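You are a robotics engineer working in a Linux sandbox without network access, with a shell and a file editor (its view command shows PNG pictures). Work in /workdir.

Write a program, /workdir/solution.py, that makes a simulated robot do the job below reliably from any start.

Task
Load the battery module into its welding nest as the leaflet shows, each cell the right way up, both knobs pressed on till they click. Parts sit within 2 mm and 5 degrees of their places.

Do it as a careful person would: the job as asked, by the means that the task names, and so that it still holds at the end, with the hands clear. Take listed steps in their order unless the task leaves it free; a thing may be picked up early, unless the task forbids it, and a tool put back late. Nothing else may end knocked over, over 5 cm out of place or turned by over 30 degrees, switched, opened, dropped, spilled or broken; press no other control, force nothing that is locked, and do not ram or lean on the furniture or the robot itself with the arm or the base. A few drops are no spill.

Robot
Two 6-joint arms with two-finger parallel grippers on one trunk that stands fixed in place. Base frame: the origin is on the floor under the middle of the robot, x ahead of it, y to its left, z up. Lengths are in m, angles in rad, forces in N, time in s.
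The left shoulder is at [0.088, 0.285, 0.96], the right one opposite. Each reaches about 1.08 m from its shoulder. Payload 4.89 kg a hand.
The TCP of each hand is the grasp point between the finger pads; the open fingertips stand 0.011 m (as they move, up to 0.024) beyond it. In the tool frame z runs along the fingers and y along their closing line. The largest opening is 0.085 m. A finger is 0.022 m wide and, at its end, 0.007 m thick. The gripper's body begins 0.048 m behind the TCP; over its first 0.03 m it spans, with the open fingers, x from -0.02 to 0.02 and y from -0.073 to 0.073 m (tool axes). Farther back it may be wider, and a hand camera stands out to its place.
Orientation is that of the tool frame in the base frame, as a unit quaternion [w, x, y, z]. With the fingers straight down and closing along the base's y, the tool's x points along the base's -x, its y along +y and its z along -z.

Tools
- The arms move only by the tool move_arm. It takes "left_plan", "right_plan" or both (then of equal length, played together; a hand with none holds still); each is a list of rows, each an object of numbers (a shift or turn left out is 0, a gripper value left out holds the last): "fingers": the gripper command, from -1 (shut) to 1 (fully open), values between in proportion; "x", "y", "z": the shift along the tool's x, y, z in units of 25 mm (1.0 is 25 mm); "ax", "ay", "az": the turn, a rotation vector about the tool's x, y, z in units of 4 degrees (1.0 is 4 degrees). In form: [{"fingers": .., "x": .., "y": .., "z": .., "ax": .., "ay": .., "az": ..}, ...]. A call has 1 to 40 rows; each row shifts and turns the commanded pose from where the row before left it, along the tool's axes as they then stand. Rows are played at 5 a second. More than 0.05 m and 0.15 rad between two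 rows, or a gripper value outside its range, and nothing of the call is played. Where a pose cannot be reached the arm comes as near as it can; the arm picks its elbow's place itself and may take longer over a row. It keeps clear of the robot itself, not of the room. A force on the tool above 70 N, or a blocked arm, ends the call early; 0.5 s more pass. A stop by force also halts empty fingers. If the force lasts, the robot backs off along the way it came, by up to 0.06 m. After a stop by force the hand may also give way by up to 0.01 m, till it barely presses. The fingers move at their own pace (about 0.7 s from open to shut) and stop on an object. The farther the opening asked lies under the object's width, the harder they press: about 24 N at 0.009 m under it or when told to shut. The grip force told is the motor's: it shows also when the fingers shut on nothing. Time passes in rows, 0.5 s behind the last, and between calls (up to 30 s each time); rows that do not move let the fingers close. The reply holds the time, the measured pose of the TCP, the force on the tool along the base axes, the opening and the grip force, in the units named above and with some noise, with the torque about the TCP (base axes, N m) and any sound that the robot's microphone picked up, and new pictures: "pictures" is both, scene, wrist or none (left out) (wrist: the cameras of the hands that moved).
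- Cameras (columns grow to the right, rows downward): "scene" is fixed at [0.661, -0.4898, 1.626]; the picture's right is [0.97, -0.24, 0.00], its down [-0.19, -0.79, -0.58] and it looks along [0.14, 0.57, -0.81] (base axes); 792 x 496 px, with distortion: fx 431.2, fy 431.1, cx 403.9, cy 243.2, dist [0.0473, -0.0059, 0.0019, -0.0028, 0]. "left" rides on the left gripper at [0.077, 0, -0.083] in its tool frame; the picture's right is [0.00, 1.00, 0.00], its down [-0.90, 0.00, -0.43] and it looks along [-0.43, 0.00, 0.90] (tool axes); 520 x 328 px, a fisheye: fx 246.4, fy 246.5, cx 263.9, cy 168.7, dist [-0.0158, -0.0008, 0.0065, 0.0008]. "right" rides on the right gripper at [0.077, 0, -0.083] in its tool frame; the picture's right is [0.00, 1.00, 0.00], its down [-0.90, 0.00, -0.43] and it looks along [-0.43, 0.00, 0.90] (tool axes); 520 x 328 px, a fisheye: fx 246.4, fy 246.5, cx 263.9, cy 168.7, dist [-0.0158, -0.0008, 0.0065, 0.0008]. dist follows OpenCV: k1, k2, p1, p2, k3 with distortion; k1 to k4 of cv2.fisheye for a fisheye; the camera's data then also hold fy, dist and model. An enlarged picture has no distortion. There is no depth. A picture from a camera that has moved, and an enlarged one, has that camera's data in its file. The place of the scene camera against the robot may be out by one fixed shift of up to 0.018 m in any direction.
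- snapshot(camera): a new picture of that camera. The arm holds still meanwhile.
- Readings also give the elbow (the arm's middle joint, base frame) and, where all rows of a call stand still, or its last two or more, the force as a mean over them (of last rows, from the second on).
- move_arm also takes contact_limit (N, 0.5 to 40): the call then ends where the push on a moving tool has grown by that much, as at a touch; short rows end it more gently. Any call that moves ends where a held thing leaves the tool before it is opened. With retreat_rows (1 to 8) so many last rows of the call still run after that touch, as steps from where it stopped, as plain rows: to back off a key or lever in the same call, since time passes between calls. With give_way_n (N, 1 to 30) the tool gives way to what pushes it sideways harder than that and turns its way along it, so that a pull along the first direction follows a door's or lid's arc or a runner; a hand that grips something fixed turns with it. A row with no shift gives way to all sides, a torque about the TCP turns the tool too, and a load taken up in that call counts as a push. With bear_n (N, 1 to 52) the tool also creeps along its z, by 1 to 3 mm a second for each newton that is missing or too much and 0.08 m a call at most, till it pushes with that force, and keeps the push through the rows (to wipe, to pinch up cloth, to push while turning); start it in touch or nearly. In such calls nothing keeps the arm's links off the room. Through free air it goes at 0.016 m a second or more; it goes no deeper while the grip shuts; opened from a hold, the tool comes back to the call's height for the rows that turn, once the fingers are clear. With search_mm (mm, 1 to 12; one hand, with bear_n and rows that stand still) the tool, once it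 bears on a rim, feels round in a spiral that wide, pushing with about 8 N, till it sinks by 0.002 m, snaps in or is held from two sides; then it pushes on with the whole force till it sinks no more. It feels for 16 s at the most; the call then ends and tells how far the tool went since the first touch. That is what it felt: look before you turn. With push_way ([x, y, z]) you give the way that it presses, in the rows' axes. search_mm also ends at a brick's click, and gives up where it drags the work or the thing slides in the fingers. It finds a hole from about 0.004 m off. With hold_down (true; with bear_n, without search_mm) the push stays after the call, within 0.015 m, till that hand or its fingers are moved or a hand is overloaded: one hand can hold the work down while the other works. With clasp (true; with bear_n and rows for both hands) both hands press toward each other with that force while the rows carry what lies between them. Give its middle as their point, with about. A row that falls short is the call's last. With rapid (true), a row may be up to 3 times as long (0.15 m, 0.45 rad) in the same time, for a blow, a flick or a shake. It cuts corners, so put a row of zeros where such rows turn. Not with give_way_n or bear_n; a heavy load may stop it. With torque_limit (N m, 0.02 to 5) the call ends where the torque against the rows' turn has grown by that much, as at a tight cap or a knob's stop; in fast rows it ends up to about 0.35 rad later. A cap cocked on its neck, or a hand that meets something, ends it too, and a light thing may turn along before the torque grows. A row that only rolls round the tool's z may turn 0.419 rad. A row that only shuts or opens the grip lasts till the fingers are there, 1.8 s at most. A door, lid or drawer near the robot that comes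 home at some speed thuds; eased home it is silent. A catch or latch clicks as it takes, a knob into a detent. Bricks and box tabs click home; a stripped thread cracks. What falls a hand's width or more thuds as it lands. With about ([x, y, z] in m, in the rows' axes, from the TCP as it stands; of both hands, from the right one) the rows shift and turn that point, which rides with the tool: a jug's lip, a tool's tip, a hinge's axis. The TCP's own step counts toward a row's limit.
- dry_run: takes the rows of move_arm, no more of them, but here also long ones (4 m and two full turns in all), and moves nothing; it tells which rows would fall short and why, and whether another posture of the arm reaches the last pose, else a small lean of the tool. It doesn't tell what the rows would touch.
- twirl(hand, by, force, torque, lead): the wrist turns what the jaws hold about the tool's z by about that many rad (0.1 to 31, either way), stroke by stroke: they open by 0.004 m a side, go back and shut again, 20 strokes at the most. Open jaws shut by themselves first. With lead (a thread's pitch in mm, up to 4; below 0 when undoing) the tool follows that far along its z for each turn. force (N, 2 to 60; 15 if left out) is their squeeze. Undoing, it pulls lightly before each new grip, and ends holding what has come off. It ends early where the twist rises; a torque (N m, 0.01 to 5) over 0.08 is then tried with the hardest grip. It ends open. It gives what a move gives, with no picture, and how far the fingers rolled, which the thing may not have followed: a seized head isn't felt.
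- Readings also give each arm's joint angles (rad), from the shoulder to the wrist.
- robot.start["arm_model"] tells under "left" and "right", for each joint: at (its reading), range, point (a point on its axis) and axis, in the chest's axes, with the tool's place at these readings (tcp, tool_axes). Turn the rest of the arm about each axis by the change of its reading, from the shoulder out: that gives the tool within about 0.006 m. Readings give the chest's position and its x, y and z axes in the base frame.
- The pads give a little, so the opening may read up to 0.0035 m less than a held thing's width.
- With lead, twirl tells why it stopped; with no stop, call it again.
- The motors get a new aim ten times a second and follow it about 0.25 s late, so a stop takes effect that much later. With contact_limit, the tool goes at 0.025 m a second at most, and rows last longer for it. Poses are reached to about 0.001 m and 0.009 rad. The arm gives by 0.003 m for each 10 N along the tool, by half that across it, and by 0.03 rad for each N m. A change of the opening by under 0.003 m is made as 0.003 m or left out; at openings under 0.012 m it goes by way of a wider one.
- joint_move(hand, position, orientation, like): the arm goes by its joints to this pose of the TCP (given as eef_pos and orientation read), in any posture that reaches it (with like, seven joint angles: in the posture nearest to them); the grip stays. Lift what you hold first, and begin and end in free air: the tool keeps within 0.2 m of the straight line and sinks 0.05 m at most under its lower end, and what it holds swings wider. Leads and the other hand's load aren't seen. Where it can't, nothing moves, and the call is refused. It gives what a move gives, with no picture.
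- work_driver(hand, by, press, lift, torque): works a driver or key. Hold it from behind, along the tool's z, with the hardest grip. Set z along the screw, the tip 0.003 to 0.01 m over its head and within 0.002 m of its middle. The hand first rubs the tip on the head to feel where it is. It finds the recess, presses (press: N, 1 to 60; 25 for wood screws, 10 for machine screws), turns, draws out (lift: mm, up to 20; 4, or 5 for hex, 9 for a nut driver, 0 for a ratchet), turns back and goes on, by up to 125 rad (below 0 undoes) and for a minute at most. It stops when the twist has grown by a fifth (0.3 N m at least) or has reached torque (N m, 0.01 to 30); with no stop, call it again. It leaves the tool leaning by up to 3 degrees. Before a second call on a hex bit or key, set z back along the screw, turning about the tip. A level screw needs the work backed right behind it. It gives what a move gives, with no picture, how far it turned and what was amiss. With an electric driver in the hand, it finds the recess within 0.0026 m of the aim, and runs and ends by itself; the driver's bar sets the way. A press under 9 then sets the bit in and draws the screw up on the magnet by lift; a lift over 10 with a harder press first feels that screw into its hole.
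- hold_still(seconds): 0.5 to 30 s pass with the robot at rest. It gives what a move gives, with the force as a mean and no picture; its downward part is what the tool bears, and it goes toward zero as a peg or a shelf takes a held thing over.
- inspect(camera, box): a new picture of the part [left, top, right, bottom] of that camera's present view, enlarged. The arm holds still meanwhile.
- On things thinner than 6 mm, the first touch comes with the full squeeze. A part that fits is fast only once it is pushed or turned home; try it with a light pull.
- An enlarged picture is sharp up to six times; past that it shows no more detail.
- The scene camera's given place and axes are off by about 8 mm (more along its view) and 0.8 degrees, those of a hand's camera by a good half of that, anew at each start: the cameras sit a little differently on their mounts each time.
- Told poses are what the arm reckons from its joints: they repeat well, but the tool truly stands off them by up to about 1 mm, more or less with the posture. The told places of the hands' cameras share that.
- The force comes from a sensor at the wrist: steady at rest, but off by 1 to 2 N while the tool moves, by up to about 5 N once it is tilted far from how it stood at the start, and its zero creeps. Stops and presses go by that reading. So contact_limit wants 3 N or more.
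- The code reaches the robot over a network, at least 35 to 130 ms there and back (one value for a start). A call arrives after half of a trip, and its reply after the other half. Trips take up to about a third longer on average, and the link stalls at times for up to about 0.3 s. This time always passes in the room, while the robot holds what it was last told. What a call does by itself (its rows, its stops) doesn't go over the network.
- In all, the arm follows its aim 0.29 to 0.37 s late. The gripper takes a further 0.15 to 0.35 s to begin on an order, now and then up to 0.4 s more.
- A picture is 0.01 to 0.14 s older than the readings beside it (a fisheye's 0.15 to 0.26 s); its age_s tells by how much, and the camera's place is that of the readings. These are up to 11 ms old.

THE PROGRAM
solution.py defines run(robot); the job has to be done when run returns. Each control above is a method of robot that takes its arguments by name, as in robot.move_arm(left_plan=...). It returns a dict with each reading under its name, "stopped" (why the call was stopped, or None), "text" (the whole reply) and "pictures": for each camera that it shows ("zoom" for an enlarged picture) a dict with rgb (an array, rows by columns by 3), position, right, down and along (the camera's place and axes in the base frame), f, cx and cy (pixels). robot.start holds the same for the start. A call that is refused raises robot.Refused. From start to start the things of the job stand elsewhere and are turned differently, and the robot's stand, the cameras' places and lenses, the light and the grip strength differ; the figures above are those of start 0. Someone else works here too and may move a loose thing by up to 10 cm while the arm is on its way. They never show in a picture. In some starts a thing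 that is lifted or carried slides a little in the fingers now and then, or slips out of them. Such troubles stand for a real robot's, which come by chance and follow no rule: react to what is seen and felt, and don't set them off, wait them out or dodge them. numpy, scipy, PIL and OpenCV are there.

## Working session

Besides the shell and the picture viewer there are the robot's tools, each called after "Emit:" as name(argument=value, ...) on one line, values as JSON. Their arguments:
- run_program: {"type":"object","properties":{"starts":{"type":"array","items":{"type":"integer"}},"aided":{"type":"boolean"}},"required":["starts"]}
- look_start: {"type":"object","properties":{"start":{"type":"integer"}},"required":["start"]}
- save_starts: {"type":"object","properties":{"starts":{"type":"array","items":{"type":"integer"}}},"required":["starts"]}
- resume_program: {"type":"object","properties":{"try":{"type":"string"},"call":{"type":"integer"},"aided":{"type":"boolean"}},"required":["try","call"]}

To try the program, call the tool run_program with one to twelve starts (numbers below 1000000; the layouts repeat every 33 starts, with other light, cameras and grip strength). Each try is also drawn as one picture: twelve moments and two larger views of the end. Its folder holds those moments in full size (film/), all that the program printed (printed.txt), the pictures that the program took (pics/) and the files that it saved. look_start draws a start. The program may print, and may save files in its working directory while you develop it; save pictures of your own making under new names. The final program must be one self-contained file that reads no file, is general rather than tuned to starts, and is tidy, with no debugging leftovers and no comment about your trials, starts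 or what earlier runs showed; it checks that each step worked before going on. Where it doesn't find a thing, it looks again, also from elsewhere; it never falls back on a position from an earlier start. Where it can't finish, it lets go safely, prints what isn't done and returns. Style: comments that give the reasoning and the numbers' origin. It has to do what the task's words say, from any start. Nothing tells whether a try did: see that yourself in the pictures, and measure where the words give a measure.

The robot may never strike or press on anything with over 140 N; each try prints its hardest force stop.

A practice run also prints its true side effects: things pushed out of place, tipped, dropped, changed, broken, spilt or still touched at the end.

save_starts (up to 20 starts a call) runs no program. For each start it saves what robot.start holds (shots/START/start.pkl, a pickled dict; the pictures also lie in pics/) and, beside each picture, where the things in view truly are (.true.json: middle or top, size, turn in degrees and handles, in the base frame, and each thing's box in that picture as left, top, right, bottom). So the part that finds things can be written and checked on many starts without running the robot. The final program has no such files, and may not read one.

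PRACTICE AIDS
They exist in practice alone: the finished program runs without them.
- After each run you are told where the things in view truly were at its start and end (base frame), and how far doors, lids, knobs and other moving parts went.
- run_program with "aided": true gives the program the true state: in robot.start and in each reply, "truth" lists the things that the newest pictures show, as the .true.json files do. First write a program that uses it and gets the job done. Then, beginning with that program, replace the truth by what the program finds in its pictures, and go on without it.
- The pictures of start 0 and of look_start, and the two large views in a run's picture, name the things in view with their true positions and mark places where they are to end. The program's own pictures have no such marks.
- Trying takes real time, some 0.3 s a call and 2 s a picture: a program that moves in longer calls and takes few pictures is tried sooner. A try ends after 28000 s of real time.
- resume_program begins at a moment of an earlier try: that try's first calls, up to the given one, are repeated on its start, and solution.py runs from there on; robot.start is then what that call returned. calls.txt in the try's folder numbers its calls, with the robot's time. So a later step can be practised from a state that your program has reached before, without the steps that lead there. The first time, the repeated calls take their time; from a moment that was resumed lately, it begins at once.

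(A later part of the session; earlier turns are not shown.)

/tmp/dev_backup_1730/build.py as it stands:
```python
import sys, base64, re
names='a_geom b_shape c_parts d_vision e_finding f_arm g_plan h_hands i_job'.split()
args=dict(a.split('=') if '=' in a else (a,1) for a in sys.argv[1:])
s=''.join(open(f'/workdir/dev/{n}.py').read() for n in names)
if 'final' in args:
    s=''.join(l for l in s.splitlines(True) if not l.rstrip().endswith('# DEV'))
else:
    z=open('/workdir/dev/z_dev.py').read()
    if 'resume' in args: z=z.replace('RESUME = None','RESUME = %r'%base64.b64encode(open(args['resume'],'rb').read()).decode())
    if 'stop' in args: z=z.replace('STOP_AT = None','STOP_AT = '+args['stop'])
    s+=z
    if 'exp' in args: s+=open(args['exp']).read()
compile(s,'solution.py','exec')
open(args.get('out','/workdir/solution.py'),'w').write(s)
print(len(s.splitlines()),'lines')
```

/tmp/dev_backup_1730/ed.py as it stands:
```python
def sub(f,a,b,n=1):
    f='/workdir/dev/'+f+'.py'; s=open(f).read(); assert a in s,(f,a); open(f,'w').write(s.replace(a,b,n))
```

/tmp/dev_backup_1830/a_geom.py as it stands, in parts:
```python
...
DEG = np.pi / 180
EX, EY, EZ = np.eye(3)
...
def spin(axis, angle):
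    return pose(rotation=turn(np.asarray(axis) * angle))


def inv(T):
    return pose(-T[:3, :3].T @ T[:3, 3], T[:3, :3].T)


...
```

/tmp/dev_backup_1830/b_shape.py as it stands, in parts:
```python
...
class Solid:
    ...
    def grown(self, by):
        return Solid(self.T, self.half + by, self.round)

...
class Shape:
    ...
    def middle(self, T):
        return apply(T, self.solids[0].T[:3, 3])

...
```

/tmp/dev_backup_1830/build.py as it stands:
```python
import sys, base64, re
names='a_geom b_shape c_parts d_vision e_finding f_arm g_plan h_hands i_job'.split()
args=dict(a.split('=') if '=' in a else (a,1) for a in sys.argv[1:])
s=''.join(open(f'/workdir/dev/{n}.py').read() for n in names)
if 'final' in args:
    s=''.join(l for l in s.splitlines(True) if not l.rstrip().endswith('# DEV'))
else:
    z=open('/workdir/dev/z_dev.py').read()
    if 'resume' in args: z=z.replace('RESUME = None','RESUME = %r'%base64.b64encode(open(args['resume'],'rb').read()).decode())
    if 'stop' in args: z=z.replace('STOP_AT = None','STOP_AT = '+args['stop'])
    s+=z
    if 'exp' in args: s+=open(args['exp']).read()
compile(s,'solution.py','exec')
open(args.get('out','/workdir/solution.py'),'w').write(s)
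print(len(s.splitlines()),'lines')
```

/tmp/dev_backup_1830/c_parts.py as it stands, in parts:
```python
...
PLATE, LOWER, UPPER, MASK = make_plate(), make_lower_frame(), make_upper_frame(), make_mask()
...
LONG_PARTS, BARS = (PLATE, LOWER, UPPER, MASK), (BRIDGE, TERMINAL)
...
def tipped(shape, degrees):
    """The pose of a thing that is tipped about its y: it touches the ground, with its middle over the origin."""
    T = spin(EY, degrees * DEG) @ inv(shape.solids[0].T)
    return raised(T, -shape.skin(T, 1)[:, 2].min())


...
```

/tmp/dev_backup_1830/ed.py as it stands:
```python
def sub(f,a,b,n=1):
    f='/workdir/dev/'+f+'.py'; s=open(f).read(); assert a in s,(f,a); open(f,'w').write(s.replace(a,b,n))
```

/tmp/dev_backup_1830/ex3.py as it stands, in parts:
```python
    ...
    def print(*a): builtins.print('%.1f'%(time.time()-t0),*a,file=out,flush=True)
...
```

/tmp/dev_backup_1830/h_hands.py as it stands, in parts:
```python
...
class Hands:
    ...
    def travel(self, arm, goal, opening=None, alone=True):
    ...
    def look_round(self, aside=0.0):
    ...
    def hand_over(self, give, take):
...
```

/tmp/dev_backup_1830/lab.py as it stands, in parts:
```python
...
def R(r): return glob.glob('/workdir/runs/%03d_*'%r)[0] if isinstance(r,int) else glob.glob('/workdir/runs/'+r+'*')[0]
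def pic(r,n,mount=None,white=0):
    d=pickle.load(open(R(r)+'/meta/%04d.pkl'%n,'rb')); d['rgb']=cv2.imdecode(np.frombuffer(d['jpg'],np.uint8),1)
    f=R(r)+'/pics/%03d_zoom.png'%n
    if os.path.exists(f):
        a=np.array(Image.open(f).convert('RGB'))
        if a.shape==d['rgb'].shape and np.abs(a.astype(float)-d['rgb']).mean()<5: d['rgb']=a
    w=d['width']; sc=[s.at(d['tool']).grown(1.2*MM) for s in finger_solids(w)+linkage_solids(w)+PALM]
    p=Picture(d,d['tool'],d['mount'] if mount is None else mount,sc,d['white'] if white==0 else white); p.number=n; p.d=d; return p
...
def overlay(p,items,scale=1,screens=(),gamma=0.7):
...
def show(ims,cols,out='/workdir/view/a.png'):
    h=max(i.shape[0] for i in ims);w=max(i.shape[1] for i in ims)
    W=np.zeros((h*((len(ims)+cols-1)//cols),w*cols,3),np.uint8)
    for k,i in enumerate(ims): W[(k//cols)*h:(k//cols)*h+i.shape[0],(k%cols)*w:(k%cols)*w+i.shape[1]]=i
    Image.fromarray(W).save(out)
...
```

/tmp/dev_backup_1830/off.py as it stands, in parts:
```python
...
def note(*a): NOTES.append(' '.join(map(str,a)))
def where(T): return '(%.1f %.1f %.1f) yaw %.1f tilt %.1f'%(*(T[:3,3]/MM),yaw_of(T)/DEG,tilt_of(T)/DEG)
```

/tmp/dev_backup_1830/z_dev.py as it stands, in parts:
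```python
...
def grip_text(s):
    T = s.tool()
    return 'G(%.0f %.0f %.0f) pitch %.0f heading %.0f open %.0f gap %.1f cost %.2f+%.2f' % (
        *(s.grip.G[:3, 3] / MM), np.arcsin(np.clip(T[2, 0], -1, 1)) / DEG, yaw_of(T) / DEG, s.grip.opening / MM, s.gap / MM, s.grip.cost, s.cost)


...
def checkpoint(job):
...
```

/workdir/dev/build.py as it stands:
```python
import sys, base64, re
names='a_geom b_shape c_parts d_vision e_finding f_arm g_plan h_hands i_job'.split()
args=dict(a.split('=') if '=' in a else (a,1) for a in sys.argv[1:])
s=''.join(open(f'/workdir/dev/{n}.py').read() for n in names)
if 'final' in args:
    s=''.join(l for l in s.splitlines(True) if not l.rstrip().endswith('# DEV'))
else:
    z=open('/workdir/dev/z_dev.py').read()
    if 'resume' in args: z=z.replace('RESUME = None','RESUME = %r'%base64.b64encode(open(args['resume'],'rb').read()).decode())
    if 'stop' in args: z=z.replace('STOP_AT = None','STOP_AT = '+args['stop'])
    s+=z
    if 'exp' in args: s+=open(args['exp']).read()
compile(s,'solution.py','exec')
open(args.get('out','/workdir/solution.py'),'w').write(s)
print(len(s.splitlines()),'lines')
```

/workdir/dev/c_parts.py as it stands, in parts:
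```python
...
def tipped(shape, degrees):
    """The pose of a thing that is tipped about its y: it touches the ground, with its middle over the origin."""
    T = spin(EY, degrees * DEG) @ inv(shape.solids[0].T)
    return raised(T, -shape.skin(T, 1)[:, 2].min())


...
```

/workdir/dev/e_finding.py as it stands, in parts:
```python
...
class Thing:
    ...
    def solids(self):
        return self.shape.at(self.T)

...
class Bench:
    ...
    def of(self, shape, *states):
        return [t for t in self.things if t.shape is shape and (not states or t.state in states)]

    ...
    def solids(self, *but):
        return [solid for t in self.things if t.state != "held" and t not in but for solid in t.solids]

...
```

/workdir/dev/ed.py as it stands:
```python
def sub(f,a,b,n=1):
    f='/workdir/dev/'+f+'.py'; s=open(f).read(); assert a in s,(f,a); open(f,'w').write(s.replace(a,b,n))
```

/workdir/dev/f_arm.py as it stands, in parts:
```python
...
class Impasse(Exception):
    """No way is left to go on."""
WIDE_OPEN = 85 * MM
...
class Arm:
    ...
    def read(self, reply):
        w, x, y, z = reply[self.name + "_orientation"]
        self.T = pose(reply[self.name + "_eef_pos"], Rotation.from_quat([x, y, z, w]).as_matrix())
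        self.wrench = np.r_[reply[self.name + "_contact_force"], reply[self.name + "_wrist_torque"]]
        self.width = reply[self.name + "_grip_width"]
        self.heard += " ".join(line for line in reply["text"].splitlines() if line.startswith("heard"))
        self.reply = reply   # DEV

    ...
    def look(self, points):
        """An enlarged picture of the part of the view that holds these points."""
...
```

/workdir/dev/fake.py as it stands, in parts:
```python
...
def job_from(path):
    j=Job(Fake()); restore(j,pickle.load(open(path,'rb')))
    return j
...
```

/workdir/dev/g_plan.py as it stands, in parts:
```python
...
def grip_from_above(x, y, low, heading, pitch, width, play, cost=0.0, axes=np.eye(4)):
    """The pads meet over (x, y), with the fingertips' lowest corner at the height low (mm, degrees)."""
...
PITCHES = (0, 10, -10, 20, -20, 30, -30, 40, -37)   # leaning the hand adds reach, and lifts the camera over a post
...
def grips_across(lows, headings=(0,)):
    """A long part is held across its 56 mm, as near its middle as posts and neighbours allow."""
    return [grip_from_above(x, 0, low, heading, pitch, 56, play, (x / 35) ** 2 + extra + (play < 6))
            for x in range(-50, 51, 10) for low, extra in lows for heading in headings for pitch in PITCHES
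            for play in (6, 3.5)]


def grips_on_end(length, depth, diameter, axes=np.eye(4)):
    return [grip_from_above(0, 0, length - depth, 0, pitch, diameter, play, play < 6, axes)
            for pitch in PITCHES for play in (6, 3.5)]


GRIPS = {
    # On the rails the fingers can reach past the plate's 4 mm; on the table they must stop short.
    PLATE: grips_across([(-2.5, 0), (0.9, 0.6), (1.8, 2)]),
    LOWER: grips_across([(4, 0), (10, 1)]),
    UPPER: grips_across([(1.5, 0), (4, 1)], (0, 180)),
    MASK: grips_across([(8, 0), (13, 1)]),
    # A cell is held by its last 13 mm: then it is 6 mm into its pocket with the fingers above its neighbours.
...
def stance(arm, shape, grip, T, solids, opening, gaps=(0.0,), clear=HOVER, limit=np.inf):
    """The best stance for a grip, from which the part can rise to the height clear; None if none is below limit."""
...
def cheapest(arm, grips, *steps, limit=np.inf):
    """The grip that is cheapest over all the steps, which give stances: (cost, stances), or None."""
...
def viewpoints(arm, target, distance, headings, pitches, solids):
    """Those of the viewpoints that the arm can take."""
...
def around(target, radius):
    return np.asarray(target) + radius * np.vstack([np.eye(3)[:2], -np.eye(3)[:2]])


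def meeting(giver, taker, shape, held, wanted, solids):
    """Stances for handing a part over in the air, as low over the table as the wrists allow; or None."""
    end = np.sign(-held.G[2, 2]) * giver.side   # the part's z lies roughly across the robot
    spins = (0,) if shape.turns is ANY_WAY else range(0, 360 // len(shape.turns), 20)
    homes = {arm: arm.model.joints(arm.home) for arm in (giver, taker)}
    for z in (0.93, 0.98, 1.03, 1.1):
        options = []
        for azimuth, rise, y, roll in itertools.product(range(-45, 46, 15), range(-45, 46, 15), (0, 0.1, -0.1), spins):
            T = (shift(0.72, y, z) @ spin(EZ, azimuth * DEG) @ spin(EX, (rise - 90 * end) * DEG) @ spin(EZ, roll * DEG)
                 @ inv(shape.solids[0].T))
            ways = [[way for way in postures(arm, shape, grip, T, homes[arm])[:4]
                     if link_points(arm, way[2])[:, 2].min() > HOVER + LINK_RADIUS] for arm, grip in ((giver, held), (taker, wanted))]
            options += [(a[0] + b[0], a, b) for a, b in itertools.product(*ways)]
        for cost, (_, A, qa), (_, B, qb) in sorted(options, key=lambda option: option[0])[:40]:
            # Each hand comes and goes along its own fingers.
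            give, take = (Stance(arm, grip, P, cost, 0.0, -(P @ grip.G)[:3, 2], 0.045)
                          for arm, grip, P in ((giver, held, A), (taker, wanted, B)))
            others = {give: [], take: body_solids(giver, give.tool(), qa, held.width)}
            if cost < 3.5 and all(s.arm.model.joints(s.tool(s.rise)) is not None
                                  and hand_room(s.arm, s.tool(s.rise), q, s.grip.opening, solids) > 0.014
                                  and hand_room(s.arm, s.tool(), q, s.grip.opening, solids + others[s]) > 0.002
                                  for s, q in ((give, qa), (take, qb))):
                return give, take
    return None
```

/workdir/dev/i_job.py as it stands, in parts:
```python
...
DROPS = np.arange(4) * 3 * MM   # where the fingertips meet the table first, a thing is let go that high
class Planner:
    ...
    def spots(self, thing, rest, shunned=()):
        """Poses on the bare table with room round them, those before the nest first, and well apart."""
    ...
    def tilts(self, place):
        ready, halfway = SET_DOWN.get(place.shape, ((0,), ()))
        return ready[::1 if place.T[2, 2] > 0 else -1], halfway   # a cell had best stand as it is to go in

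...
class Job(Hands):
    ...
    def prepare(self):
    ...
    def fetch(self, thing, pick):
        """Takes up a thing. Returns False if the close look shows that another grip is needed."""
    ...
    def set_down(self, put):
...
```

View /workdir/view/a.png

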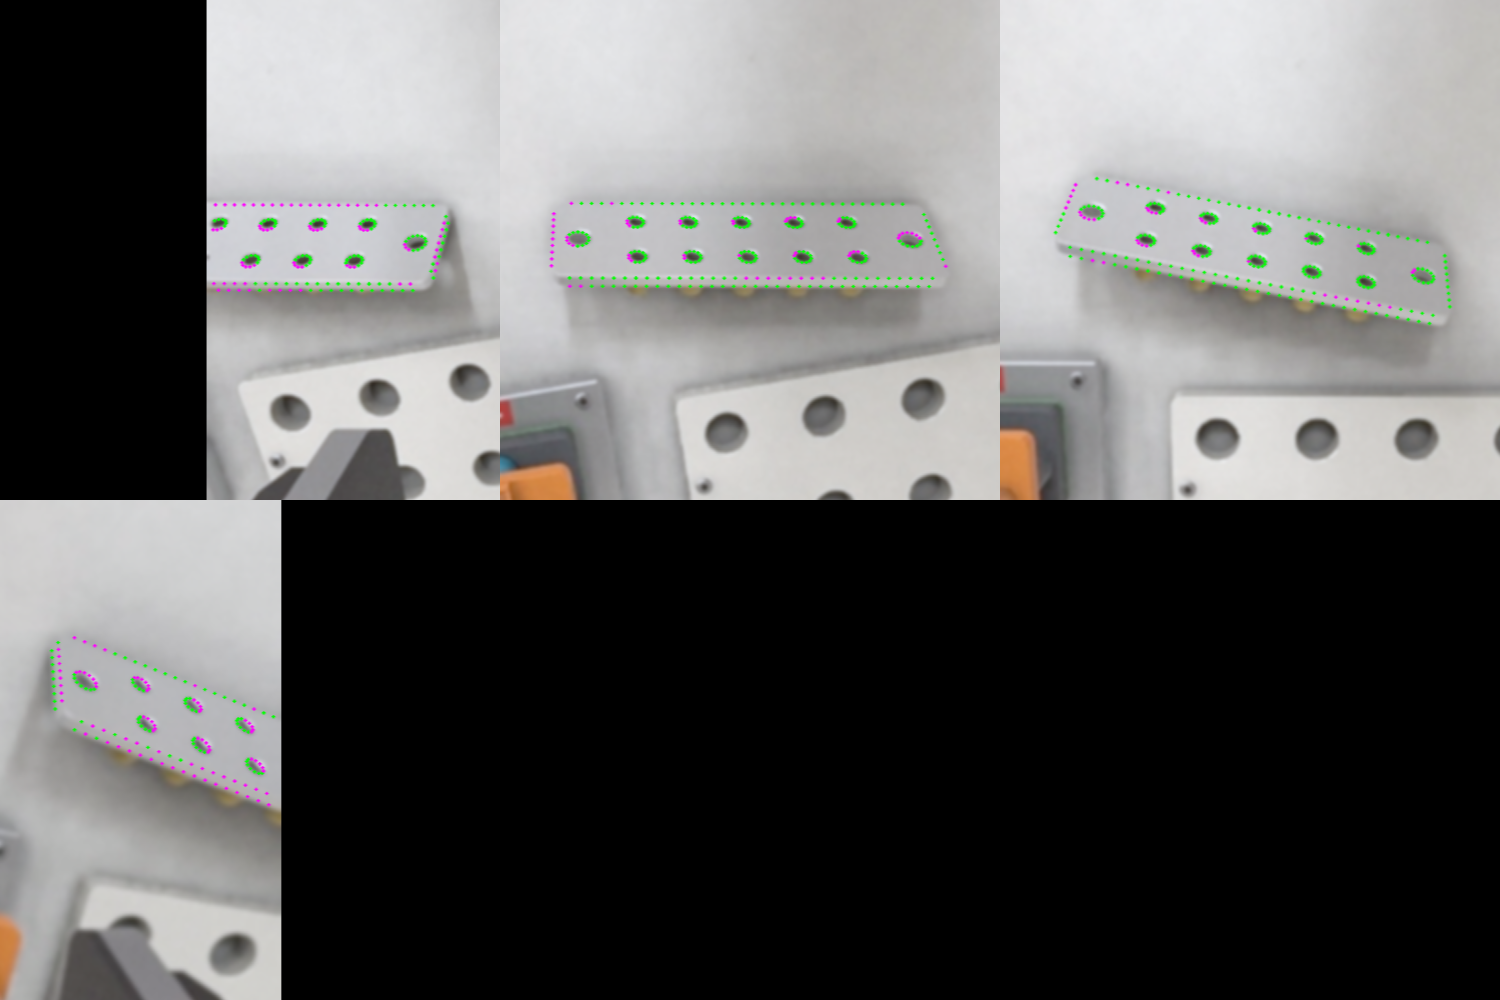

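```bash
cd /workdir; export OPENBLAS_NUM_THREADS=1; rm -rf /tmp/dev_backup_2030; cp -r dev /tmp/dev_backup_2030; cat > /tmp/e1.py <<'E'
exec(open('dev/ed.py').read())
sub('c_parts','''    """The pose of a thing that is tipped about its y: it touches the ground, with its middle over the origin."""
    T = spin(EY, degrees * DEG)''','''    """The pose of a thing that is tipped about its y, or a long one about its x: on the ground, its middle over the origin."""
    T = spin(EX if shape in LONG_PARTS else EY, degrees * DEG)''')
sub('g_plan','''def grips_on_end(''','''def grips_upside_down(shape, low):
    """Off the middle, which is left to the other hand."""
    return [grip_from_above(x, 0, low, heading, pitch, 56, play, play < 6, inv(tipped(shape, 180)))
            for x in (-34, 34) for heading in (0, 180) for pitch in PITCHES for play in (6, 3.5)]


def grips_on_end(''')
sub('g_plan','''grips_across([(4, 0), (10, 1)]),''','''grips_across([(4, 0), (10, 1)]) + grips_upside_down(LOWER, 39),''')
sub('g_plan','''grips_across([(1.5, 0), (4, 1)], (0, 180)),''','''grips_across([(1.5, 0), (4, 1)], (0, 180)) + grips_upside_down(UPPER, 3),''')
sub('g_plan','''grips_across([(8, 0), (13, 1)]),''','''grips_across([(8, 0), (13, 1)]) + grips_upside_down(MASK, 0.9),''')
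sub('g_plan','''    end = np.sign(-held.G[2, 2]) * giver.side ''','''    end = np.sign(wanted.G[2, 2]) * giver.side ''')
sub('i_job','''SET_DOWN.get(place.shape, ((0,), ()))''','''SET_DOWN.get(place.shape, ((0, 180), ()))''')
E
python3 /tmp/e1.py
cat > dev/x4.py <<'E'

def _edge_grips(shape, tilt, y, low, width):
    return [grip_from_above(x, y, low, h, p, width, 6, 0, inv(tipped(shape, tilt))) for x in (-45, 45) for h in (0, 180) for p in (0, 10, -10)]

def _plan(self, thing, tilt, grips, skip=0, turn=0):
    pl=self.planner; solids=self.bench.solids(thing); rest=spin(EZ,turn*DEG)@tipped(thing.shape,tilt); shape=thing.shape
    options=[]
    for giver,taker in (self.arms,self.arms[::-1]):
        first=cheapest(giver,GRIPS[shape],lambda a,g,l:pl.pick(a,g,thing,solids,l))
        if first: options.append((first[0],first[1][0],taker))
    for _,pick,taker in sorted(options,key=lambda o:o[0]):
        for T in itertools.islice(pl.spots(thing,rest,[s.grown(0.02) for t in self.bench.loose if t is not thing for s in t.solids]),skip,40):
            for g in sorted(grips,key=lambda g:g.cost)[:16]:
                put=stance(taker,shape,g,T,solids,g.release,DROPS,limit=2.5)
                if put:
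                    e=meeting(pick.arm,taker,shape,pick.grip,g,self.bench.solids())
                    if e: return pick,put,e

def _flip(self, thing, tilt, grips, skip=0, turn=0):
    plan=_plan(self,thing,tilt,grips,skip,turn)
    if not plan: return note('EXP no way',thing.shape.name,tilt)
    pick,put,e=plan
    note('EXP tumble',thing.shape.name,tilt)
    if not self.fetch(thing,pick): return _flip(self,thing,tilt,grips,skip,turn)
    self.hand_over(*e)
    try: self.set_down(put)
    except Mishap as m: note('EXP',m)
    note('EXP now',where(thing.T))
    m=thing.shape.middle(thing.T); arm=self.arms[int(m[1]>0)]
    for h,pi in ((180,-26),(90,-15),(270,-15),(180,10)):
        for T in viewpoints(arm,m,0.25,[h*DEG],[pi],self.bench.solids()):
            self.travel(arm,T,WIDE_OPEN); p=arm.look(around(m,0.1)); note('EXP view',thing.shape.name,p.number)

def _todo(self):
    b=self.bench
    if MODE==180: return [(b.of(s)[0],180,grips_upside_down(s,low)) for s,low in ((MASK,0.9),(UPPER,3),(LOWER,39))]
    return [(b.of(UPPER)[0],90,_edge_grips(UPPER,90,-2,36,16)),(b.of(LOWER)[0],90,_edge_grips(LOWER,90,0,36,20))]

def _exp(self):
    self.prepare()
    for a in _todo(self):
        try: _flip(self,*a)
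        except Mishap as m: note('EXP mishap',m); break
    for aside in (0,0.06): note('EXP round',[p.number for p in self.look_round(aside)])
    checkpoint(self)
    raise Impasse('dev stop')
Job.work=_exp
MODE=180
E
cat > /tmp/c3.py <<'E'
exec(open('/workdir/dev/lab.py').read())
exec(open('/workdir/dev/x4.py').read())
for r in ('028_start90','028_start91','028_start92','028_start96'):
    j=job_from(sorted(glob.glob(R(r)+'/meta/*.state'))[0])
    for MODE in (180,90):
      for a in _todo(j):
        t=time.time(); p=_plan(j,*a)
        print(r,a[0].shape.name,a[1],p and (p[0].arm.name,grip_text(p[0]),where(p[1].T),'%.1f'%p[2][0].cost),'%.0fs'%(time.time()-t))
E
python3 /tmp/c3.py
```

```text
028_start90 welding mask 180 ('left', 'G(0 0 28) pitch -0 heading 70 open 68 gap 0.0 cost 0.00+0.42', '(714.0 140.1 760.0) yaw 89.8 tilt 180.0', '2.3') 1s
028_start90 upper cell frame 180 ('right', 'G(-0 -0 21) pitch -0 heading -84 open 68 gap 0.0 cost 0.00+0.42', '(874.0 440.1 756.0) yaw -0.2 tilt 180.0', '2.4') 3s
028_start90 lower cell frame 180 ('right', 'G(20 0 24) pitch 1 heading -98 open 68 gap 0.0 cost 0.33+0.27', '(894.0 400.1 798.0) yaw 134.8 tilt 180.0', '2.5') 3s
028_start90 upper cell frame 90 ('right', 'G(-0 -0 21) pitch -0 heading -84 open 68 gap 0.0 cost 0.00+0.42', '(678.3 84.4 768.0) yaw -45.2 tilt 90.0', '1.3') 1s
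028_start90 lower cell frame 90 ('right', 'G(20 0 24) pitch 1 heading -98 open 68 gap 0.0 cost 0.33+0.27', '(814.0 430.6 768.0) yaw 179.8 tilt 90.0', '2.1') 2s
028_start91 welding mask 180 ('left', 'G(0 0 28) pitch 0 heading -166 open 68 gap 0.0 cost 0.00+0.34', '(656.0 220.1 760.0) yaw 89.8 tilt 180.0', '2.3') 2s
028_start91 upper cell frame 180 ('right', 'G(-12 0 22) pitch 10 heading -84 open 68 gap 0.0 cost 0.24+0.44', '(656.0 380.1 756.0) yaw -90.2 tilt 180.0', '2.2') 8s
028_start91 lower cell frame 180 None 1s
028_start91 upper cell frame 90 ('right', 'G(-12 0 22) pitch 10 heading -84 open 68 gap 0.0 cost 0.24+0.44', '(736.0 -193.9 768.0) yaw -0.2 tilt 90.0', '1.6') 5s
028_start91 lower cell frame 90 None 1s
028_start92 welding mask 180 ('left', 'G(0 0 28) pitch -0 heading 153 open 68 gap 0.0 cost 0.00+0.26', '(696.0 159.5 760.0) yaw -135.1 tilt 180.0', '2.3') 1s
028_start92 upper cell frame 180 ('right', 'G(0 0 21) pitch -0 heading -86 open 68 gap 0.0 cost 0.00+0.22', '(736.0 399.5 756.0) yaw -90.1 tilt 180.0', '2.5') 3s
028_start92 lower cell frame 180 ('right', 'G(48 0 25) pitch -37 heading -143 open 68 gap 0.0 cost 3.50+1.98', '(636.0 39.5 798.0) yaw 89.9 tilt 180.0', '1.8') 2s
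028_start92 upper cell frame 90 ('right', 'G(0 0 21) pitch -0 heading -86 open 68 gap 0.0 cost 0.00+0.22', '(642.0 39.5 768.0) yaw -90.1 tilt 90.0', '1.5') 1s
028_start92 lower cell frame 90 ('right', 'G(48 0 25) pitch -37 heading -143 open 68 gap 0.0 cost 3.50+1.98', '(762.7 372.7 768.0) yaw -135.1 tilt 90.0', '1.3') 2s
028_start96 welding mask 180 ('right', 'G(0 0 28) pitch 0 heading -82 open 68 gap 0.0 cost 0.00+0.16', '(676.0 200.0 760.0) yaw 90.0 tilt 180.0', '2.3') 1s
028_start96 upper cell frame 180 ('right', 'G(-0 -0 21) pitch -4 heading -70 open 68 gap 0.0 cost 0.00+0.41', '(696.0 420.0 756.0) yaw -90.0 tilt 180.0', '2.4') 3s
028_start96 lower cell frame 180 None 1s
028_start96 upper cell frame 90 ('right', 'G(-0 -0 21) pitch -4 heading -70 open 68 gap 0.0 cost 0.00+0.41', '(722.0 220.0 768.0) yaw -90.0 tilt 90.0', '1.3') 1s
028_start96 lower cell frame 90 None 1s
```

```bash
cd /workdir; python3 dev/build.py exp=dev/x4.py
```

```text
2410 lines
```

Emit:
run_program(starts=[90,92])

```text
start 90: the program ran to its end; ended at 366 s after 163 calls; force stops 0; side effects: none; picture: runs/029_start90/film.png
truly, at the start (base frame, m): insulating plate middle [0.735, -0.31, 0.752], turned -90.0 degrees; lower cell frame middle [0.903, -0.269, 0.779], turned -98.0 degrees; upper cell frame middle [0.639, -0.336, 0.748], turned 96.0 degrees; battery cell middle [0.828, 0.339, 0.775], turned -90.0 degrees; battery cell middle [1.008, 0.207, 0.775], turned 5.0 degrees; battery cell middle [0.828, 0.287, 0.775], turned -90.0 degrees; battery cell middle [0.882, 0.287, 0.775], turned -90.0 degrees; battery cell middle [0.828, 0.235, 0.775], turned -90.0 degrees; battery cell middle [0.882, 0.235, 0.775], turned -90.0 degrees; battery cell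 middle [0.828, 0.183, 0.775], turned -90.0 degrees; battery cell middle [0.882, 0.183, 0.775], turned -90.0 degrees; battery cell middle [0.806, 0.081, 0.775], turned -81.0 degrees; battery cell middle [0.882, 0.131, 0.775], turned -90.0 degrees; bridge bus bar middle [0.651, -0.029, 0.746], turned -84.0 degrees; bridge bus bar middle [0.93, -0.027, 0.746], turned -15.0 degrees; terminal bus bar middle [0.952, -0.177, 0.746], turned -170.0 degrees
truly, at the end (base frame, m):

start 92: the program ran to its end; ended at 360 s after 161 calls; force stops 0; side effects: none; picture: runs/029_start92/film.png
truly, at the start (base frame, m): insulating plate middle [0.735, -0.31, 0.752], turned -90.0 degrees; lower cell frame middle [1.106, -0.327, 0.769], turned -143.0 degrees; upper cell frame middle [0.891, -0.292, 0.758], turned -86.0 degrees; battery cell middle [0.828, 0.339, 0.775], turned -90.0 degrees; battery cell middle [0.992, 0.263, 0.775], turned -156.0 degrees; battery cell middle [0.828, 0.287, 0.775], turned -90.0 degrees; battery cell middle [0.882, 0.287, 0.775], turned -90.0 degrees; battery cell middle [0.828, 0.235, 0.775], turned -90.0 degrees; battery cell middle [0.882, 0.235, 0.775], turned -90.0 degrees; battery cell middle [0.828, 0.183, 0.775], turned -90.0 degrees; battery cell middle [0.882, 0.183, 0.775], turned -90.0 degrees; battery cell middle [0.775, 0.076, 0.775], turned -80.0 degrees; battery cell middle [0.882, 0.131, 0.775], turned -90.0 degrees; bridge bus bar middle [0.731, 0.015, 0.746], turned -104.0 degrees; bridge bus bar middle [0.645, -0.33, 0.746], turned -175.0 degrees; terminal bus bar middle [0.933, 0.081, 0.746], turned 3.0 degrees
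truly, at the end (base frame, m): insulating plate middle [0.735, -0.31, 0.752], turned -90.0 degrees; lower cell frame middle [0.896, 0.399, 0.769], turned 135.0 degrees; upper cell frame middle [0.697, 0.319, 0.748], turned 45.0 degrees; battery cell middle [0.828, 0.339, 0.775], turned -90.0 degrees; battery cell middle [0.992, 0.263, 0.775], turned -156.0 degrees; battery cell middle [0.828, 0.287, 0.775], turned -90.0 degrees; battery cell middle [0.882, 0.287, 0.775], turned -90.0 degrees; battery cell middle [0.828, 0.235, 0.775], turned -90.0 degrees; battery cell middle [0.882, 0.235, 0.775], turned -90.0 degrees; battery cell middle [0.828, 0.183, 0.775], turned -90.0 degrees; battery cell middle [0.882, 0.183, 0.775], turned -90.0 degrees; battery cell middle [0.775, 0.076, 0.775], turned -80.0 degrees; battery cell middle [0.882, 0.131, 0.775], turned -90.0 degrees; bridge bus bar middle [0.731, 0.015, 0.746], turned -104.0 degrees; bridge bus bar middle [0.645, -0.33, 0.746], turned -175.0 degrees; terminal bus bar middle [0.933, 0.081, 0.746], turned 3.0 degrees
```

```bash
cd /workdir; export OPENBLAS_NUM_THREADS=1; for s in 90 92; do grep -E "EXP|fit (offer|load|sight)|MISHAP" runs/029_start$s/log.txt | grep -v "EXP view" | sed 's/err \[[^]]*\]//' | cut -c6-170; done; cat > /tmp/c2.py <<'E'
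exec(open('/workdir/dev/lab.py').read())
r='029_start90'; L=open(R(r)+'/log.txt').read()
ns=[int(n) for n in re.findall(r'EXP view .* (\d+)',L)]
print(ns)
show([cv2.resize(overlay(pic(r,n),[]),(400,400),interpolation=cv2.INTER_AREA) for n in ns[:12]],4)
E
python3 /tmp/c2.py
```

```text
c41 t83 EXP tumble welding mask 180
c44 t93 fit sight welding mask score 0.86 merit 0.86 n 234 moved [0.4 1.5 -0.0 | 0.01 -0.01 -0.20]  (697.3 296.3 739.9) yaw -109.9 tilt 0.0 pics [44]
c50 t114 fit offer welding mask score 0.86 merit 0.80 n 73 moved [-0.8 -0.5 0.5 | 0.11 0.06 0.73]  (723.4 -116.1 975.8) yaw 9.8 tilt 74.9 pics [50]
c57 t132 fit load welding mask score 0.77 merit 0.65 n 61 moved [-0.3 0.0 -0.8 | -0.02 -0.07 0.01]  (713.5 138.4 848.2) yaw 89.8 tilt 179.9 pics [57]
c61 t142 fit sight welding mask score 0.98 merit 0.98 n 86 moved [1.3 -0.1 -0.2 | 0.00 -0.01 0.05]  (713.9 141.5 760.2) yaw 89.7 tilt 180.0 pics [61]
c61 t142 EXP now (713.9 141.5 760.2) yaw 89.7 tilt 180.0
c70 t162 EXP tumble upper cell frame 180
c73 t172 fit sight upper cell frame score 0.97 merit 0.85 n 235 moved [-0.1 -0.2 -0.4 | 0.00 0.04 -0.29]  (638.5 -335.4 739.6) yaw 95.8 tilt 0.0 pics [73]
c79 t192 fit offer upper cell frame score 0.98 merit 0.69 n 129 moved [-2.3 1.9 -2.6 | -0.05 -0.12 0.43]  (719.5 109.0 978.8) yaw -9.6 tilt 75.0 pics [79]
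c87 t216 fit load upper cell frame score 1.00 merit 0.58 n 88 moved [-0.0 -0.0 -1.9 | 0.01 1.56 0.09]  (713.8 360.0 845.4) yaw 45.1 tilt 178.8 pics [87]
c91 t226 fit sight upper cell frame score 1.00 merit 0.74 n 144 moved [-2.2 -0.0 -0.4 | -0.00 -0.06 0.23]  (712.5 358.7 756.4) yaw 44.5 tilt 179.9 pics [91]
c91 t226 EXP now (712.5 358.7 756.4) yaw 44.5 tilt 179.9
c99 t242 EXP tumble lower cell frame 180
c102 t251 fit sight lower cell frame score 0.78 merit 0.77 n 347 moved [-1.1 0.6 0.5 | -0.48 -0.19 -0.28]  (903.0 -268.6 749.1) yaw -98.1 tilt 0.4 pics [102]
c108 t272 fit offer lower cell frame score 0.85 merit 0.73 n 129 moved [0.5 2.0 -0.9 | 0.09 0.71 0.15]  (722.5 110.3 979.3) yaw -8.9 tilt 74.8 pics [108]
c115 t291 fit load lower cell frame score 0.57 merit 0.38 n 83 moved [0.0 0.4 1.7 | -0.08 -3.66 0.02]  (635.1 -279.7 885.5) yaw -90.2 tilt 176.5 pics [115]
c119 t300 fit sight lower cell frame score 0.98 merit 0.89 n 144 moved [0.2 -0.5 0.2 | -0.00 0.02 -0.13]  (634.5 -280.0 797.8) yaw -90.1 tilt 180.0 pics [119]
c119 t300 EXP now (634.5 -280.0 797.8) yaw -90.1 tilt 180.0
c145 t343 EXP round [130, 132, 134, 136, 139, 141, 143, 145]
c163 t366 EXP round [148, 150, 152, 154, 157, 159, 161, 163]
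c41 t80 EXP tumble welding mask 180
c44 t89 fit sight welding mask score 0.92 merit 0.92 n 234 moved [0.4 0.1 0.1 | 0.01 -0.01 0.01]  (706.5 221.9 740.2) yaw -26.6 tilt 0.0 pics [44]
c50 t110 fit offer welding mask score 0.88 merit 0.86 n 82 moved [-1.2 0.9 -0.3 | 0.09 0.14 -0.36]  (723.6 -116.5 974.2) yaw 9.4 tilt 74.9 pics [50]
c57 t131 fit load welding mask score 0.86 merit 0.75 n 65 moved [-0.2 -0.2 -0.3 | 0.10 0.38 -0.17]  (696.9 159.3 847.2) yaw -134.6 tilt 179.6 pics [57]
c61 t141 fit sight welding mask score 0.69 merit 0.69 n 86 moved [0.6 -0.1 -0.0 | 0.00 0.01 0.39]  (695.7 158.4 760.0) yaw -135.2 tilt 180.0 pics [61]
c61 t141 EXP now (695.7 158.4 760.0) yaw -135.2 tilt 180.0
c70 t162 EXP tumble upper cell frame 180
c73 t171 fit sight upper cell frame score 0.93 merit 0.81 n 232 moved [-0.0 -0.8 3.6 | -0.21 -0.19 0.12]  (890.8 -291.5 750.1) yaw -86.2 tilt 0.1 pics [73]
c79 t191 fit offer upper cell frame score 1.00 merit 0.74 n 144 moved [-2.2 -0.5 2.0 | -0.16 0.65 0.18]  (718.9 104.4 979.3) yaw -19.7 tilt 75.1 pics [79]
c87 t216 fit load upper cell frame score 1.00 merit 0.65 n 110 moved [-0.6 -0.0 -0.2 | 0.02 -0.36 0.03]  (697.0 319.5 844.7) yaw 45.3 tilt 179.6 pics [87]
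c91 t225 fit sight upper cell frame score 1.00 merit 0.74 n 144 moved [1.2 0.7 -0.8 | -0.01 -0.03 -0.25]  (697.3 319.1 756.8) yaw 45.4 tilt 180.0 pics [91]
c91 t225 EXP now (697.3 319.1 756.8) yaw 45.4 tilt 180.0
c99 t242 EXP tumble lower cell frame 180
c102 t251 fit sight lower cell frame score 0.83 merit 0.80 n 339 moved [-1.4 0.3 -0.9 | 0.03 -0.12 0.13]  (1105.9 -328.0 739.0) yaw -142.7 tilt 0.1 pics [102]
c108 t272 fit offer lower cell frame score 0.93 merit 0.83 n 144 moved [0.7 -1.2 -2.6 | -0.17 0.05 -0.48]  (726.3 109.6 934.3) yaw 174.5 tilt 105.0 pics [108]
c115 t291 fit load lower cell frame score 0.97 merit 0.70 n 95 moved [0.0 -0.1 -0.6 | 0.02 0.11 -0.07]  (896.1 399.0 887.3) yaw 135.4 tilt 179.8 pics [115]
c119 t300 fit sight lower cell frame score 0.98 merit 0.88 n 144 moved [0.0 0.6 -0.3 | -0.00 0.01 0.32]  (896.4 399.2 798.3) yaw 134.8 tilt 180.0 pics [119]
c119 t300 EXP now (896.4 399.2 798.3) yaw 134.8 tilt 180.0
c143 t338 EXP round [128, 130, 132, 134, 137, 139, 141, 143]
c161 t360 EXP round [146, 148, 150, 152, 155, 157, 159, 161]
[64, 66, 68, 70, 93, 95, 97, 99, 122, 124, 126, 128]
```

View /workdir/view/a.png

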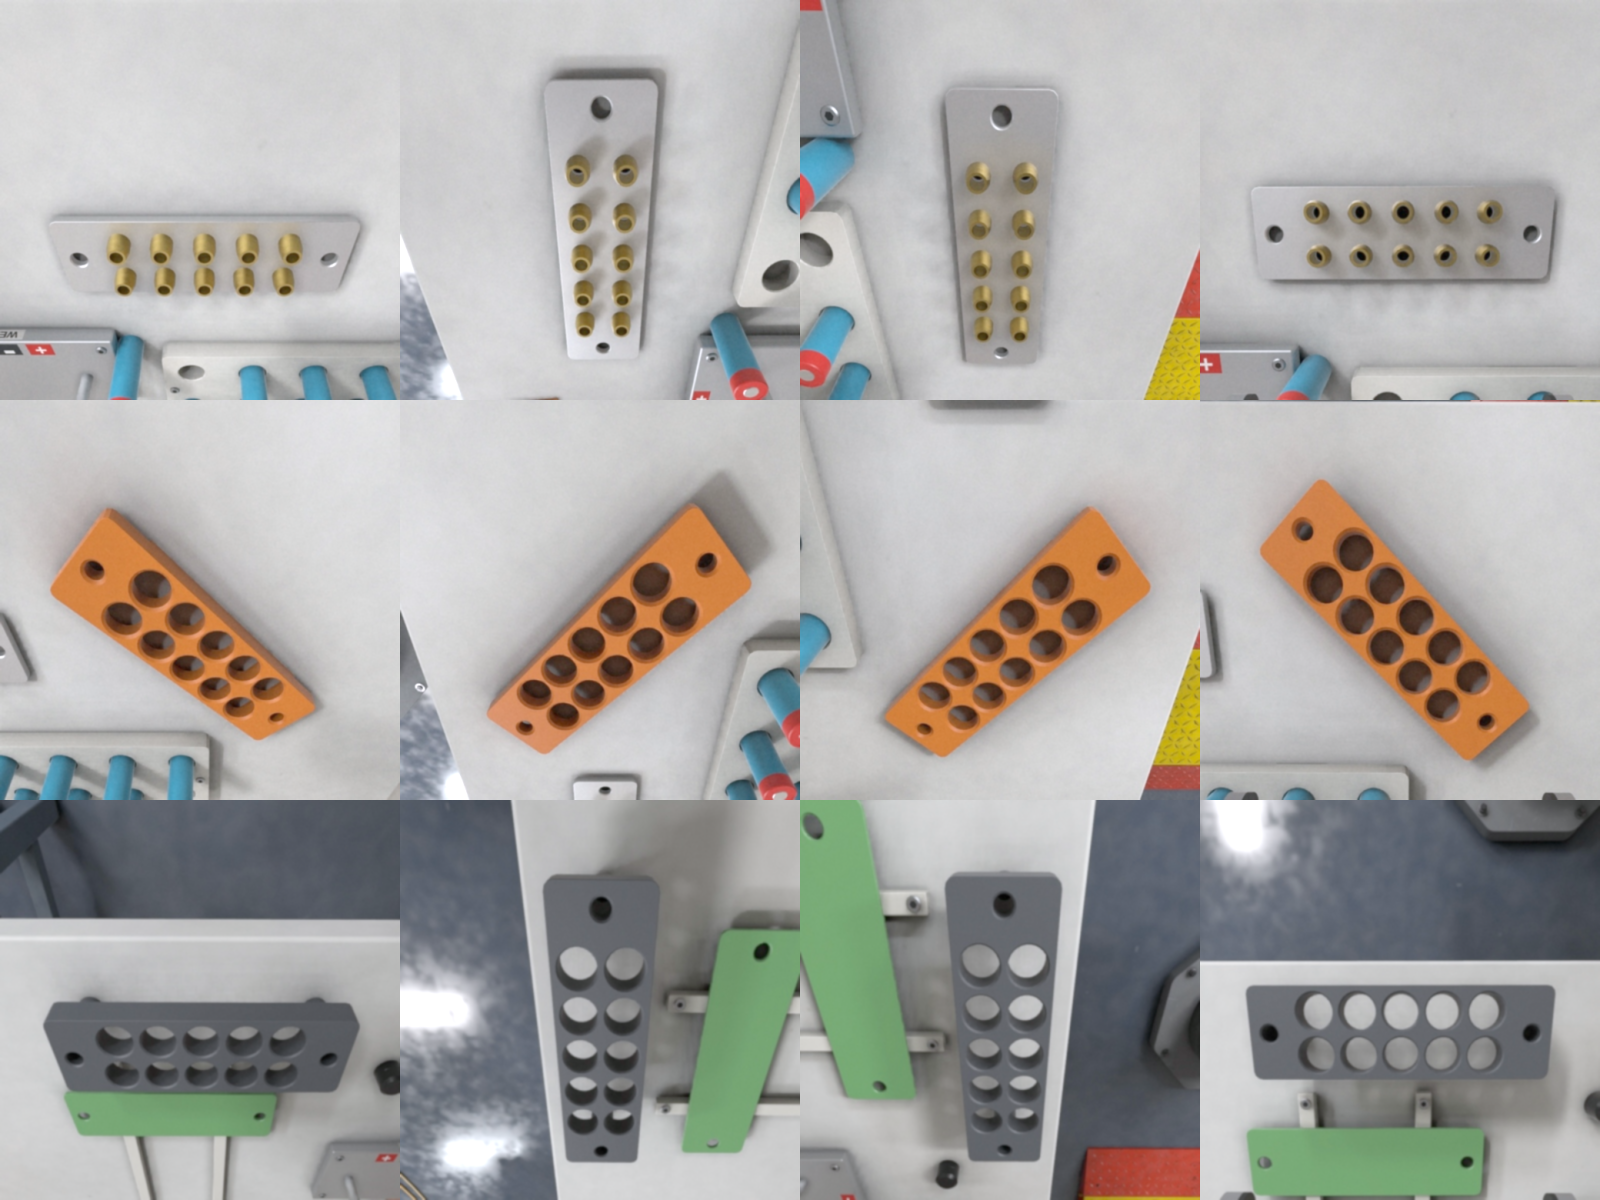

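```bash
cd /workdir; export OPENBLAS_NUM_THREADS=1; python3 - <<'E'
s=open('dev/x4.py').read()
s=s.replace("MODE=180\n","MODE=90\n")
s=s.replace("_edge_grips(LOWER,90,0,36,20))]","_edge_grips(LOWER,90,0,36,20)),(b.of(MASK)[0],62,_edge_grips(MASK,90,0,48.5,5))][::-1]")
s=s.replace("            for g in sorted(grips","            if shape is MASK and T[0,2]<0.3: continue\n            for g in sorted(grips")
s=s.replace("skip,40)","skip,90)")
s=s.replace("rest=spin(EZ,turn*DEG)@tipped(thing.shape,tilt)","rest=spin(EZ,180*DEG*(thing.shape is MASK and turn))@tipped(thing.shape,tilt)")
s=s.replace("    plan=_plan(self,thing,tilt,grips,skip,turn)\n","    plan=_plan(self,thing,tilt,grips,skip,0) or _plan(self,thing,tilt,grips,skip,1)\n")
s=s.replace("limit=2.5","limit=4.5")
open('dev/x4.py','w').write(s)
E
cat > /tmp/c3.py <<'E'
exec(open('/workdir/dev/lab.py').read())
exec(open('/workdir/dev/x4.py').read())
for r in ('028_start90','028_start97','028_start92','028_start98'):
    j=job_from(sorted(glob.glob(R(r)+'/meta/*.state'))[0])
    for a in _todo(j):
        t=time.time(); p=_plan(j,*a) or _plan(j,*a,0,1)
        print(r,a[0].shape.name,a[1],p and (p[0].arm.name,where(p[1].T),'%.1f'%p[2][0].cost),'%.0fs'%(time.time()-t))
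E
python3 /tmp/c3.py; python3 dev/build.py exp=dev/x4.py
```

```text
028_start90 welding mask 62 ('left', '(698.5 120.2 757.7) yaw 89.8 tilt 62.0', '2.5') 1s
028_start90 lower cell frame 90 ('right', '(814.0 430.6 768.0) yaw 179.8 tilt 90.0', '2.1') 2s
028_start90 upper cell frame 90 ('right', '(678.3 84.4 768.0) yaw -45.2 tilt 90.0', '1.3') 1s
028_start97 welding mask 62 ('left', '(660.5 -79.8 757.7) yaw 89.8 tilt 62.0', '2.2') 1s
028_start97 lower cell frame 90 ('right', '(725.5 -39.9 768.0) yaw -90.2 tilt 90.0', '1.8') 1s
028_start97 upper cell frame 90 ('right', '(722.0 -39.9 768.0) yaw -90.2 tilt 90.0', '1.6') 1s
028_start92 welding mask 62 ('left', '(685.1 130.4 757.7) yaw 44.9 tilt 62.0', '1.6') 1s
028_start92 lower cell frame 90 ('right', '(762.7 372.7 768.0) yaw -135.1 tilt 90.0', '1.3') 2s
028_start92 upper cell frame 90 ('right', '(642.0 39.5 768.0) yaw -90.1 tilt 90.0', '1.5') 1s
028_start98 welding mask 62 ('left', '(685.1 160.9 757.7) yaw 45.0 tilt 62.0', '1.6') 1s
028_start98 lower cell frame 90 ('right', '(665.5 30.0 768.0) yaw -90.0 tilt 90.0', '1.8') 1s
028_start98 upper cell frame 90 ('right', '(691.8 134.2 768.0) yaw 45.0 tilt 90.0', '1.5') 1s
2411 lines
```

Emit:
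run_program(starts=[90,97,98])

```text
start 90: the program ran to its end; ended at 175 s after 84 calls; force stops 0; side effects: weld mask is still touched; picture: runs/030_start90/film.png
truly, at the start (base frame, m): insulating plate middle [0.735, -0.31, 0.752], turned -90.0 degrees; lower cell frame middle [0.903, -0.269, 0.779], turned -98.0 degrees; upper cell frame middle [0.639, -0.336, 0.748], turned 96.0 degrees; battery cell middle [0.828, 0.339, 0.775], turned -90.0 degrees; battery cell middle [1.008, 0.207, 0.775], turned 5.0 degrees; battery cell middle [0.828, 0.287, 0.775], turned -90.0 degrees; battery cell middle [0.882, 0.287, 0.775], turned -90.0 degrees; battery cell middle [0.828, 0.235, 0.775], turned -90.0 degrees; battery cell middle [0.882, 0.235, 0.775], turned -90.0 degrees; battery cell middle [0.828, 0.183, 0.775], turned -90.0 degrees; battery cell middle [0.882, 0.183, 0.775], turned -90.0 degrees; battery cell middle [0.806, 0.081, 0.775], turned -81.0 degrees; battery cell middle [0.882, 0.131, 0.775], turned -90.0 degrees; bridge bus bar middle [0.651, -0.029, 0.746], turned -84.0 degrees; bridge bus bar middle [0.93, -0.027, 0.746], turned -15.0 degrees; terminal bus bar middle [0.952, -0.177, 0.746], turned -170.0 degrees
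truly, at the end (base frame, m): insulating plate middle [0.735, -0.31, 0.752], turned -90.0 degrees; lower cell frame middle [0.903, -0.269, 0.779], turned -98.0 degrees; upper cell frame middle [0.639, -0.336, 0.748], turned 96.0 degrees; battery cell middle [0.828, 0.339, 0.775], turned -90.0 degrees; battery cell middle [1.008, 0.207, 0.775], turned 5.0 degrees; battery cell middle [0.828, 0.287, 0.775], turned -90.0 degrees; battery cell middle [0.882, 0.287, 0.775], turned -90.0 degrees; battery cell middle [0.828, 0.235, 0.775], turned -90.0 degrees; battery cell middle [0.882, 0.235, 0.775], turned -90.0 degrees; battery cell middle [0.828, 0.183, 0.775], turned -90.0 degrees; battery cell middle [0.882, 0.183, 0.775], turned -90.0 degrees; battery cell middle [0.806, 0.081, 0.775], turned -81.0 degrees; battery cell middle [0.882, 0.131, 0.775], turned -90.0 degrees; bridge bus bar middle [0.651, -0.029, 0.746], turned -84.0 degrees; bridge bus bar middle [0.93, -0.027, 0.746], turned -15.0 degrees; terminal bus bar middle [0.952, -0.177, 0.746], turned -170.0 degrees

start 97: the program ran to its end; ended at 163 s after 84 calls; force stops 0; side effects: weld mask is still touched; picture: runs/030_start97/film.png
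truly, at the start (base frame, m): insulating plate middle [0.735, -0.31, 0.752], turned -90.0 degrees; lower cell frame middle [1.045, -0.347, 0.769], turned -26.0 degrees; upper cell frame middle [0.87, -0.285, 0.758], turned -81.0 degrees; battery cell middle [0.651, 0.304, 0.775], turned 27.0 degrees; battery cell middle [0.972, 0.403, 0.775], turned 82.0 degrees; battery cell middle [0.718, 0.296, 0.775], turned 86.0 degrees; battery cell middle [0.882, 0.287, 0.775], turned -90.0 degrees; battery cell middle [0.828, 0.235, 0.775], turned -90.0 degrees; battery cell middle [0.882, 0.235, 0.775], turned -90.0 degrees; battery cell middle [0.828, 0.183, 0.775], turned -90.0 degrees; battery cell middle [0.882, 0.183, 0.775], turned -90.0 degrees; battery cell middle [0.698, 0.143, 0.775], turned -137.0 degrees; battery cell middle [0.882, 0.131, 0.775], turned -90.0 degrees; bridge bus bar middle [0.964, 0.107, 0.746], turned -81.0 degrees; bridge bus bar middle [0.768, 0.114, 0.746], turned 44.0 degrees; terminal bus bar middle [0.914, -0.104, 0.746], turned -28.0 degrees
truly, at the end (base frame, m): insulating plate middle [0.735, -0.31, 0.752], turned -90.0 degrees; lower cell frame middle [1.045, -0.347, 0.769], turned -26.0 degrees; upper cell frame middle [0.87, -0.285, 0.758], turned -81.0 degrees; battery cell middle [0.651, 0.304, 0.775], turned 27.0 degrees; battery cell middle [0.972, 0.403, 0.775], turned 82.0 degrees; battery cell middle [0.718, 0.296, 0.775], turned 86.0 degrees; battery cell middle [0.882, 0.287, 0.775], turned -90.0 degrees; battery cell middle [0.828, 0.235, 0.775], turned -90.0 degrees; battery cell middle [0.882, 0.235, 0.775], turned -90.0 degrees; battery cell middle [0.828, 0.183, 0.775], turned -90.0 degrees; battery cell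 middle [0.882, 0.183, 0.775], turned -90.0 degrees; battery cell middle [0.698, 0.143, 0.775], turned -137.0 degrees; battery cell middle [0.882, 0.131, 0.775], turned -90.0 degrees; bridge bus bar middle [0.964, 0.107, 0.746], turned -81.0 degrees; bridge bus bar middle [0.768, 0.114, 0.746], turned 44.0 degrees; terminal bus bar middle [0.914, -0.104, 0.746], turned -28.0 degrees

start 98: the program ran to its end; ended at 164 s after 84 calls; force stops 0; side effects: none; picture: runs/030_start98/film.png
truly, at the start (base frame, m): insulating plate middle [0.735, -0.26, 0.752], turned -90.0 degrees; lower cell frame middle [0.986, -0.325, 0.777], turned -12.0 degrees; upper cell frame middle [0.826, -0.26, 0.758], turned -90.0 degrees; battery cell middle [0.828, 0.389, 0.775], turned -90.0 degrees; battery cell middle [0.882, 0.389, 0.775], turned -90.0 degrees; battery cell middle [0.828, 0.337, 0.775], turned -90.0 degrees; battery cell middle [0.882, 0.337, 0.775], turned -90.0 degrees; battery cell middle [0.828, 0.285, 0.775], turned -90.0 degrees; battery cell middle [0.882, 0.285, 0.775], turned -90.0 degrees; battery cell middle [0.828, 0.233, 0.775], turned -90.0 degrees; battery cell middle [0.882, 0.233, 0.775], turned -90.0 degrees; battery cell middle [0.835, 0.145, 0.775], turned 28.0 degrees; battery cell middle [0.949, 0.175, 0.775], turned -57.0 degrees; bridge bus bar middle [0.947, 0.08, 0.746], turned 23.0 degrees; bridge bus bar middle [0.753, -0.033, 0.746], turned 21.0 degrees; terminal bus bar middle [0.732, 0.052, 0.746], turned 157.0 degrees
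truly, at the end (base frame, m): insulating plate middle [0.735, -0.26, 0.752], turned -90.0 degrees; lower cell frame middle [0.986, -0.325, 0.777], turned -12.0 degrees; upper cell frame middle [0.826, -0.26, 0.758], turned -90.0 degrees; battery cell middle [0.828, 0.389, 0.775], turned -90.0 degrees; battery cell middle [0.882, 0.389, 0.775], turned -90.0 degrees; battery cell middle [0.828, 0.337, 0.775], turned -90.0 degrees; battery cell middle [0.882, 0.337, 0.775], turned -90.0 degrees; battery cell middle [0.828, 0.285, 0.775], turned -90.0 degrees; battery cell middle [0.882, 0.285, 0.775], turned -90.0 degrees; battery cell middle [0.828, 0.233, 0.775], turned -90.0 degrees; battery cell middle [0.882, 0.233, 0.775], turned -90.0 degrees; battery cell middle [0.835, 0.145, 0.775], turned 28.0 degrees; battery cell middle [0.949, 0.175, 0.775], turned -57.0 degrees; bridge bus bar middle [0.947, 0.08, 0.746], turned 23.0 degrees; bridge bus bar middle [0.753, -0.033, 0.746], turned 21.0 degrees; terminal bus bar middle [0.732, 0.052, 0.746], turned 157.0 degrees
```

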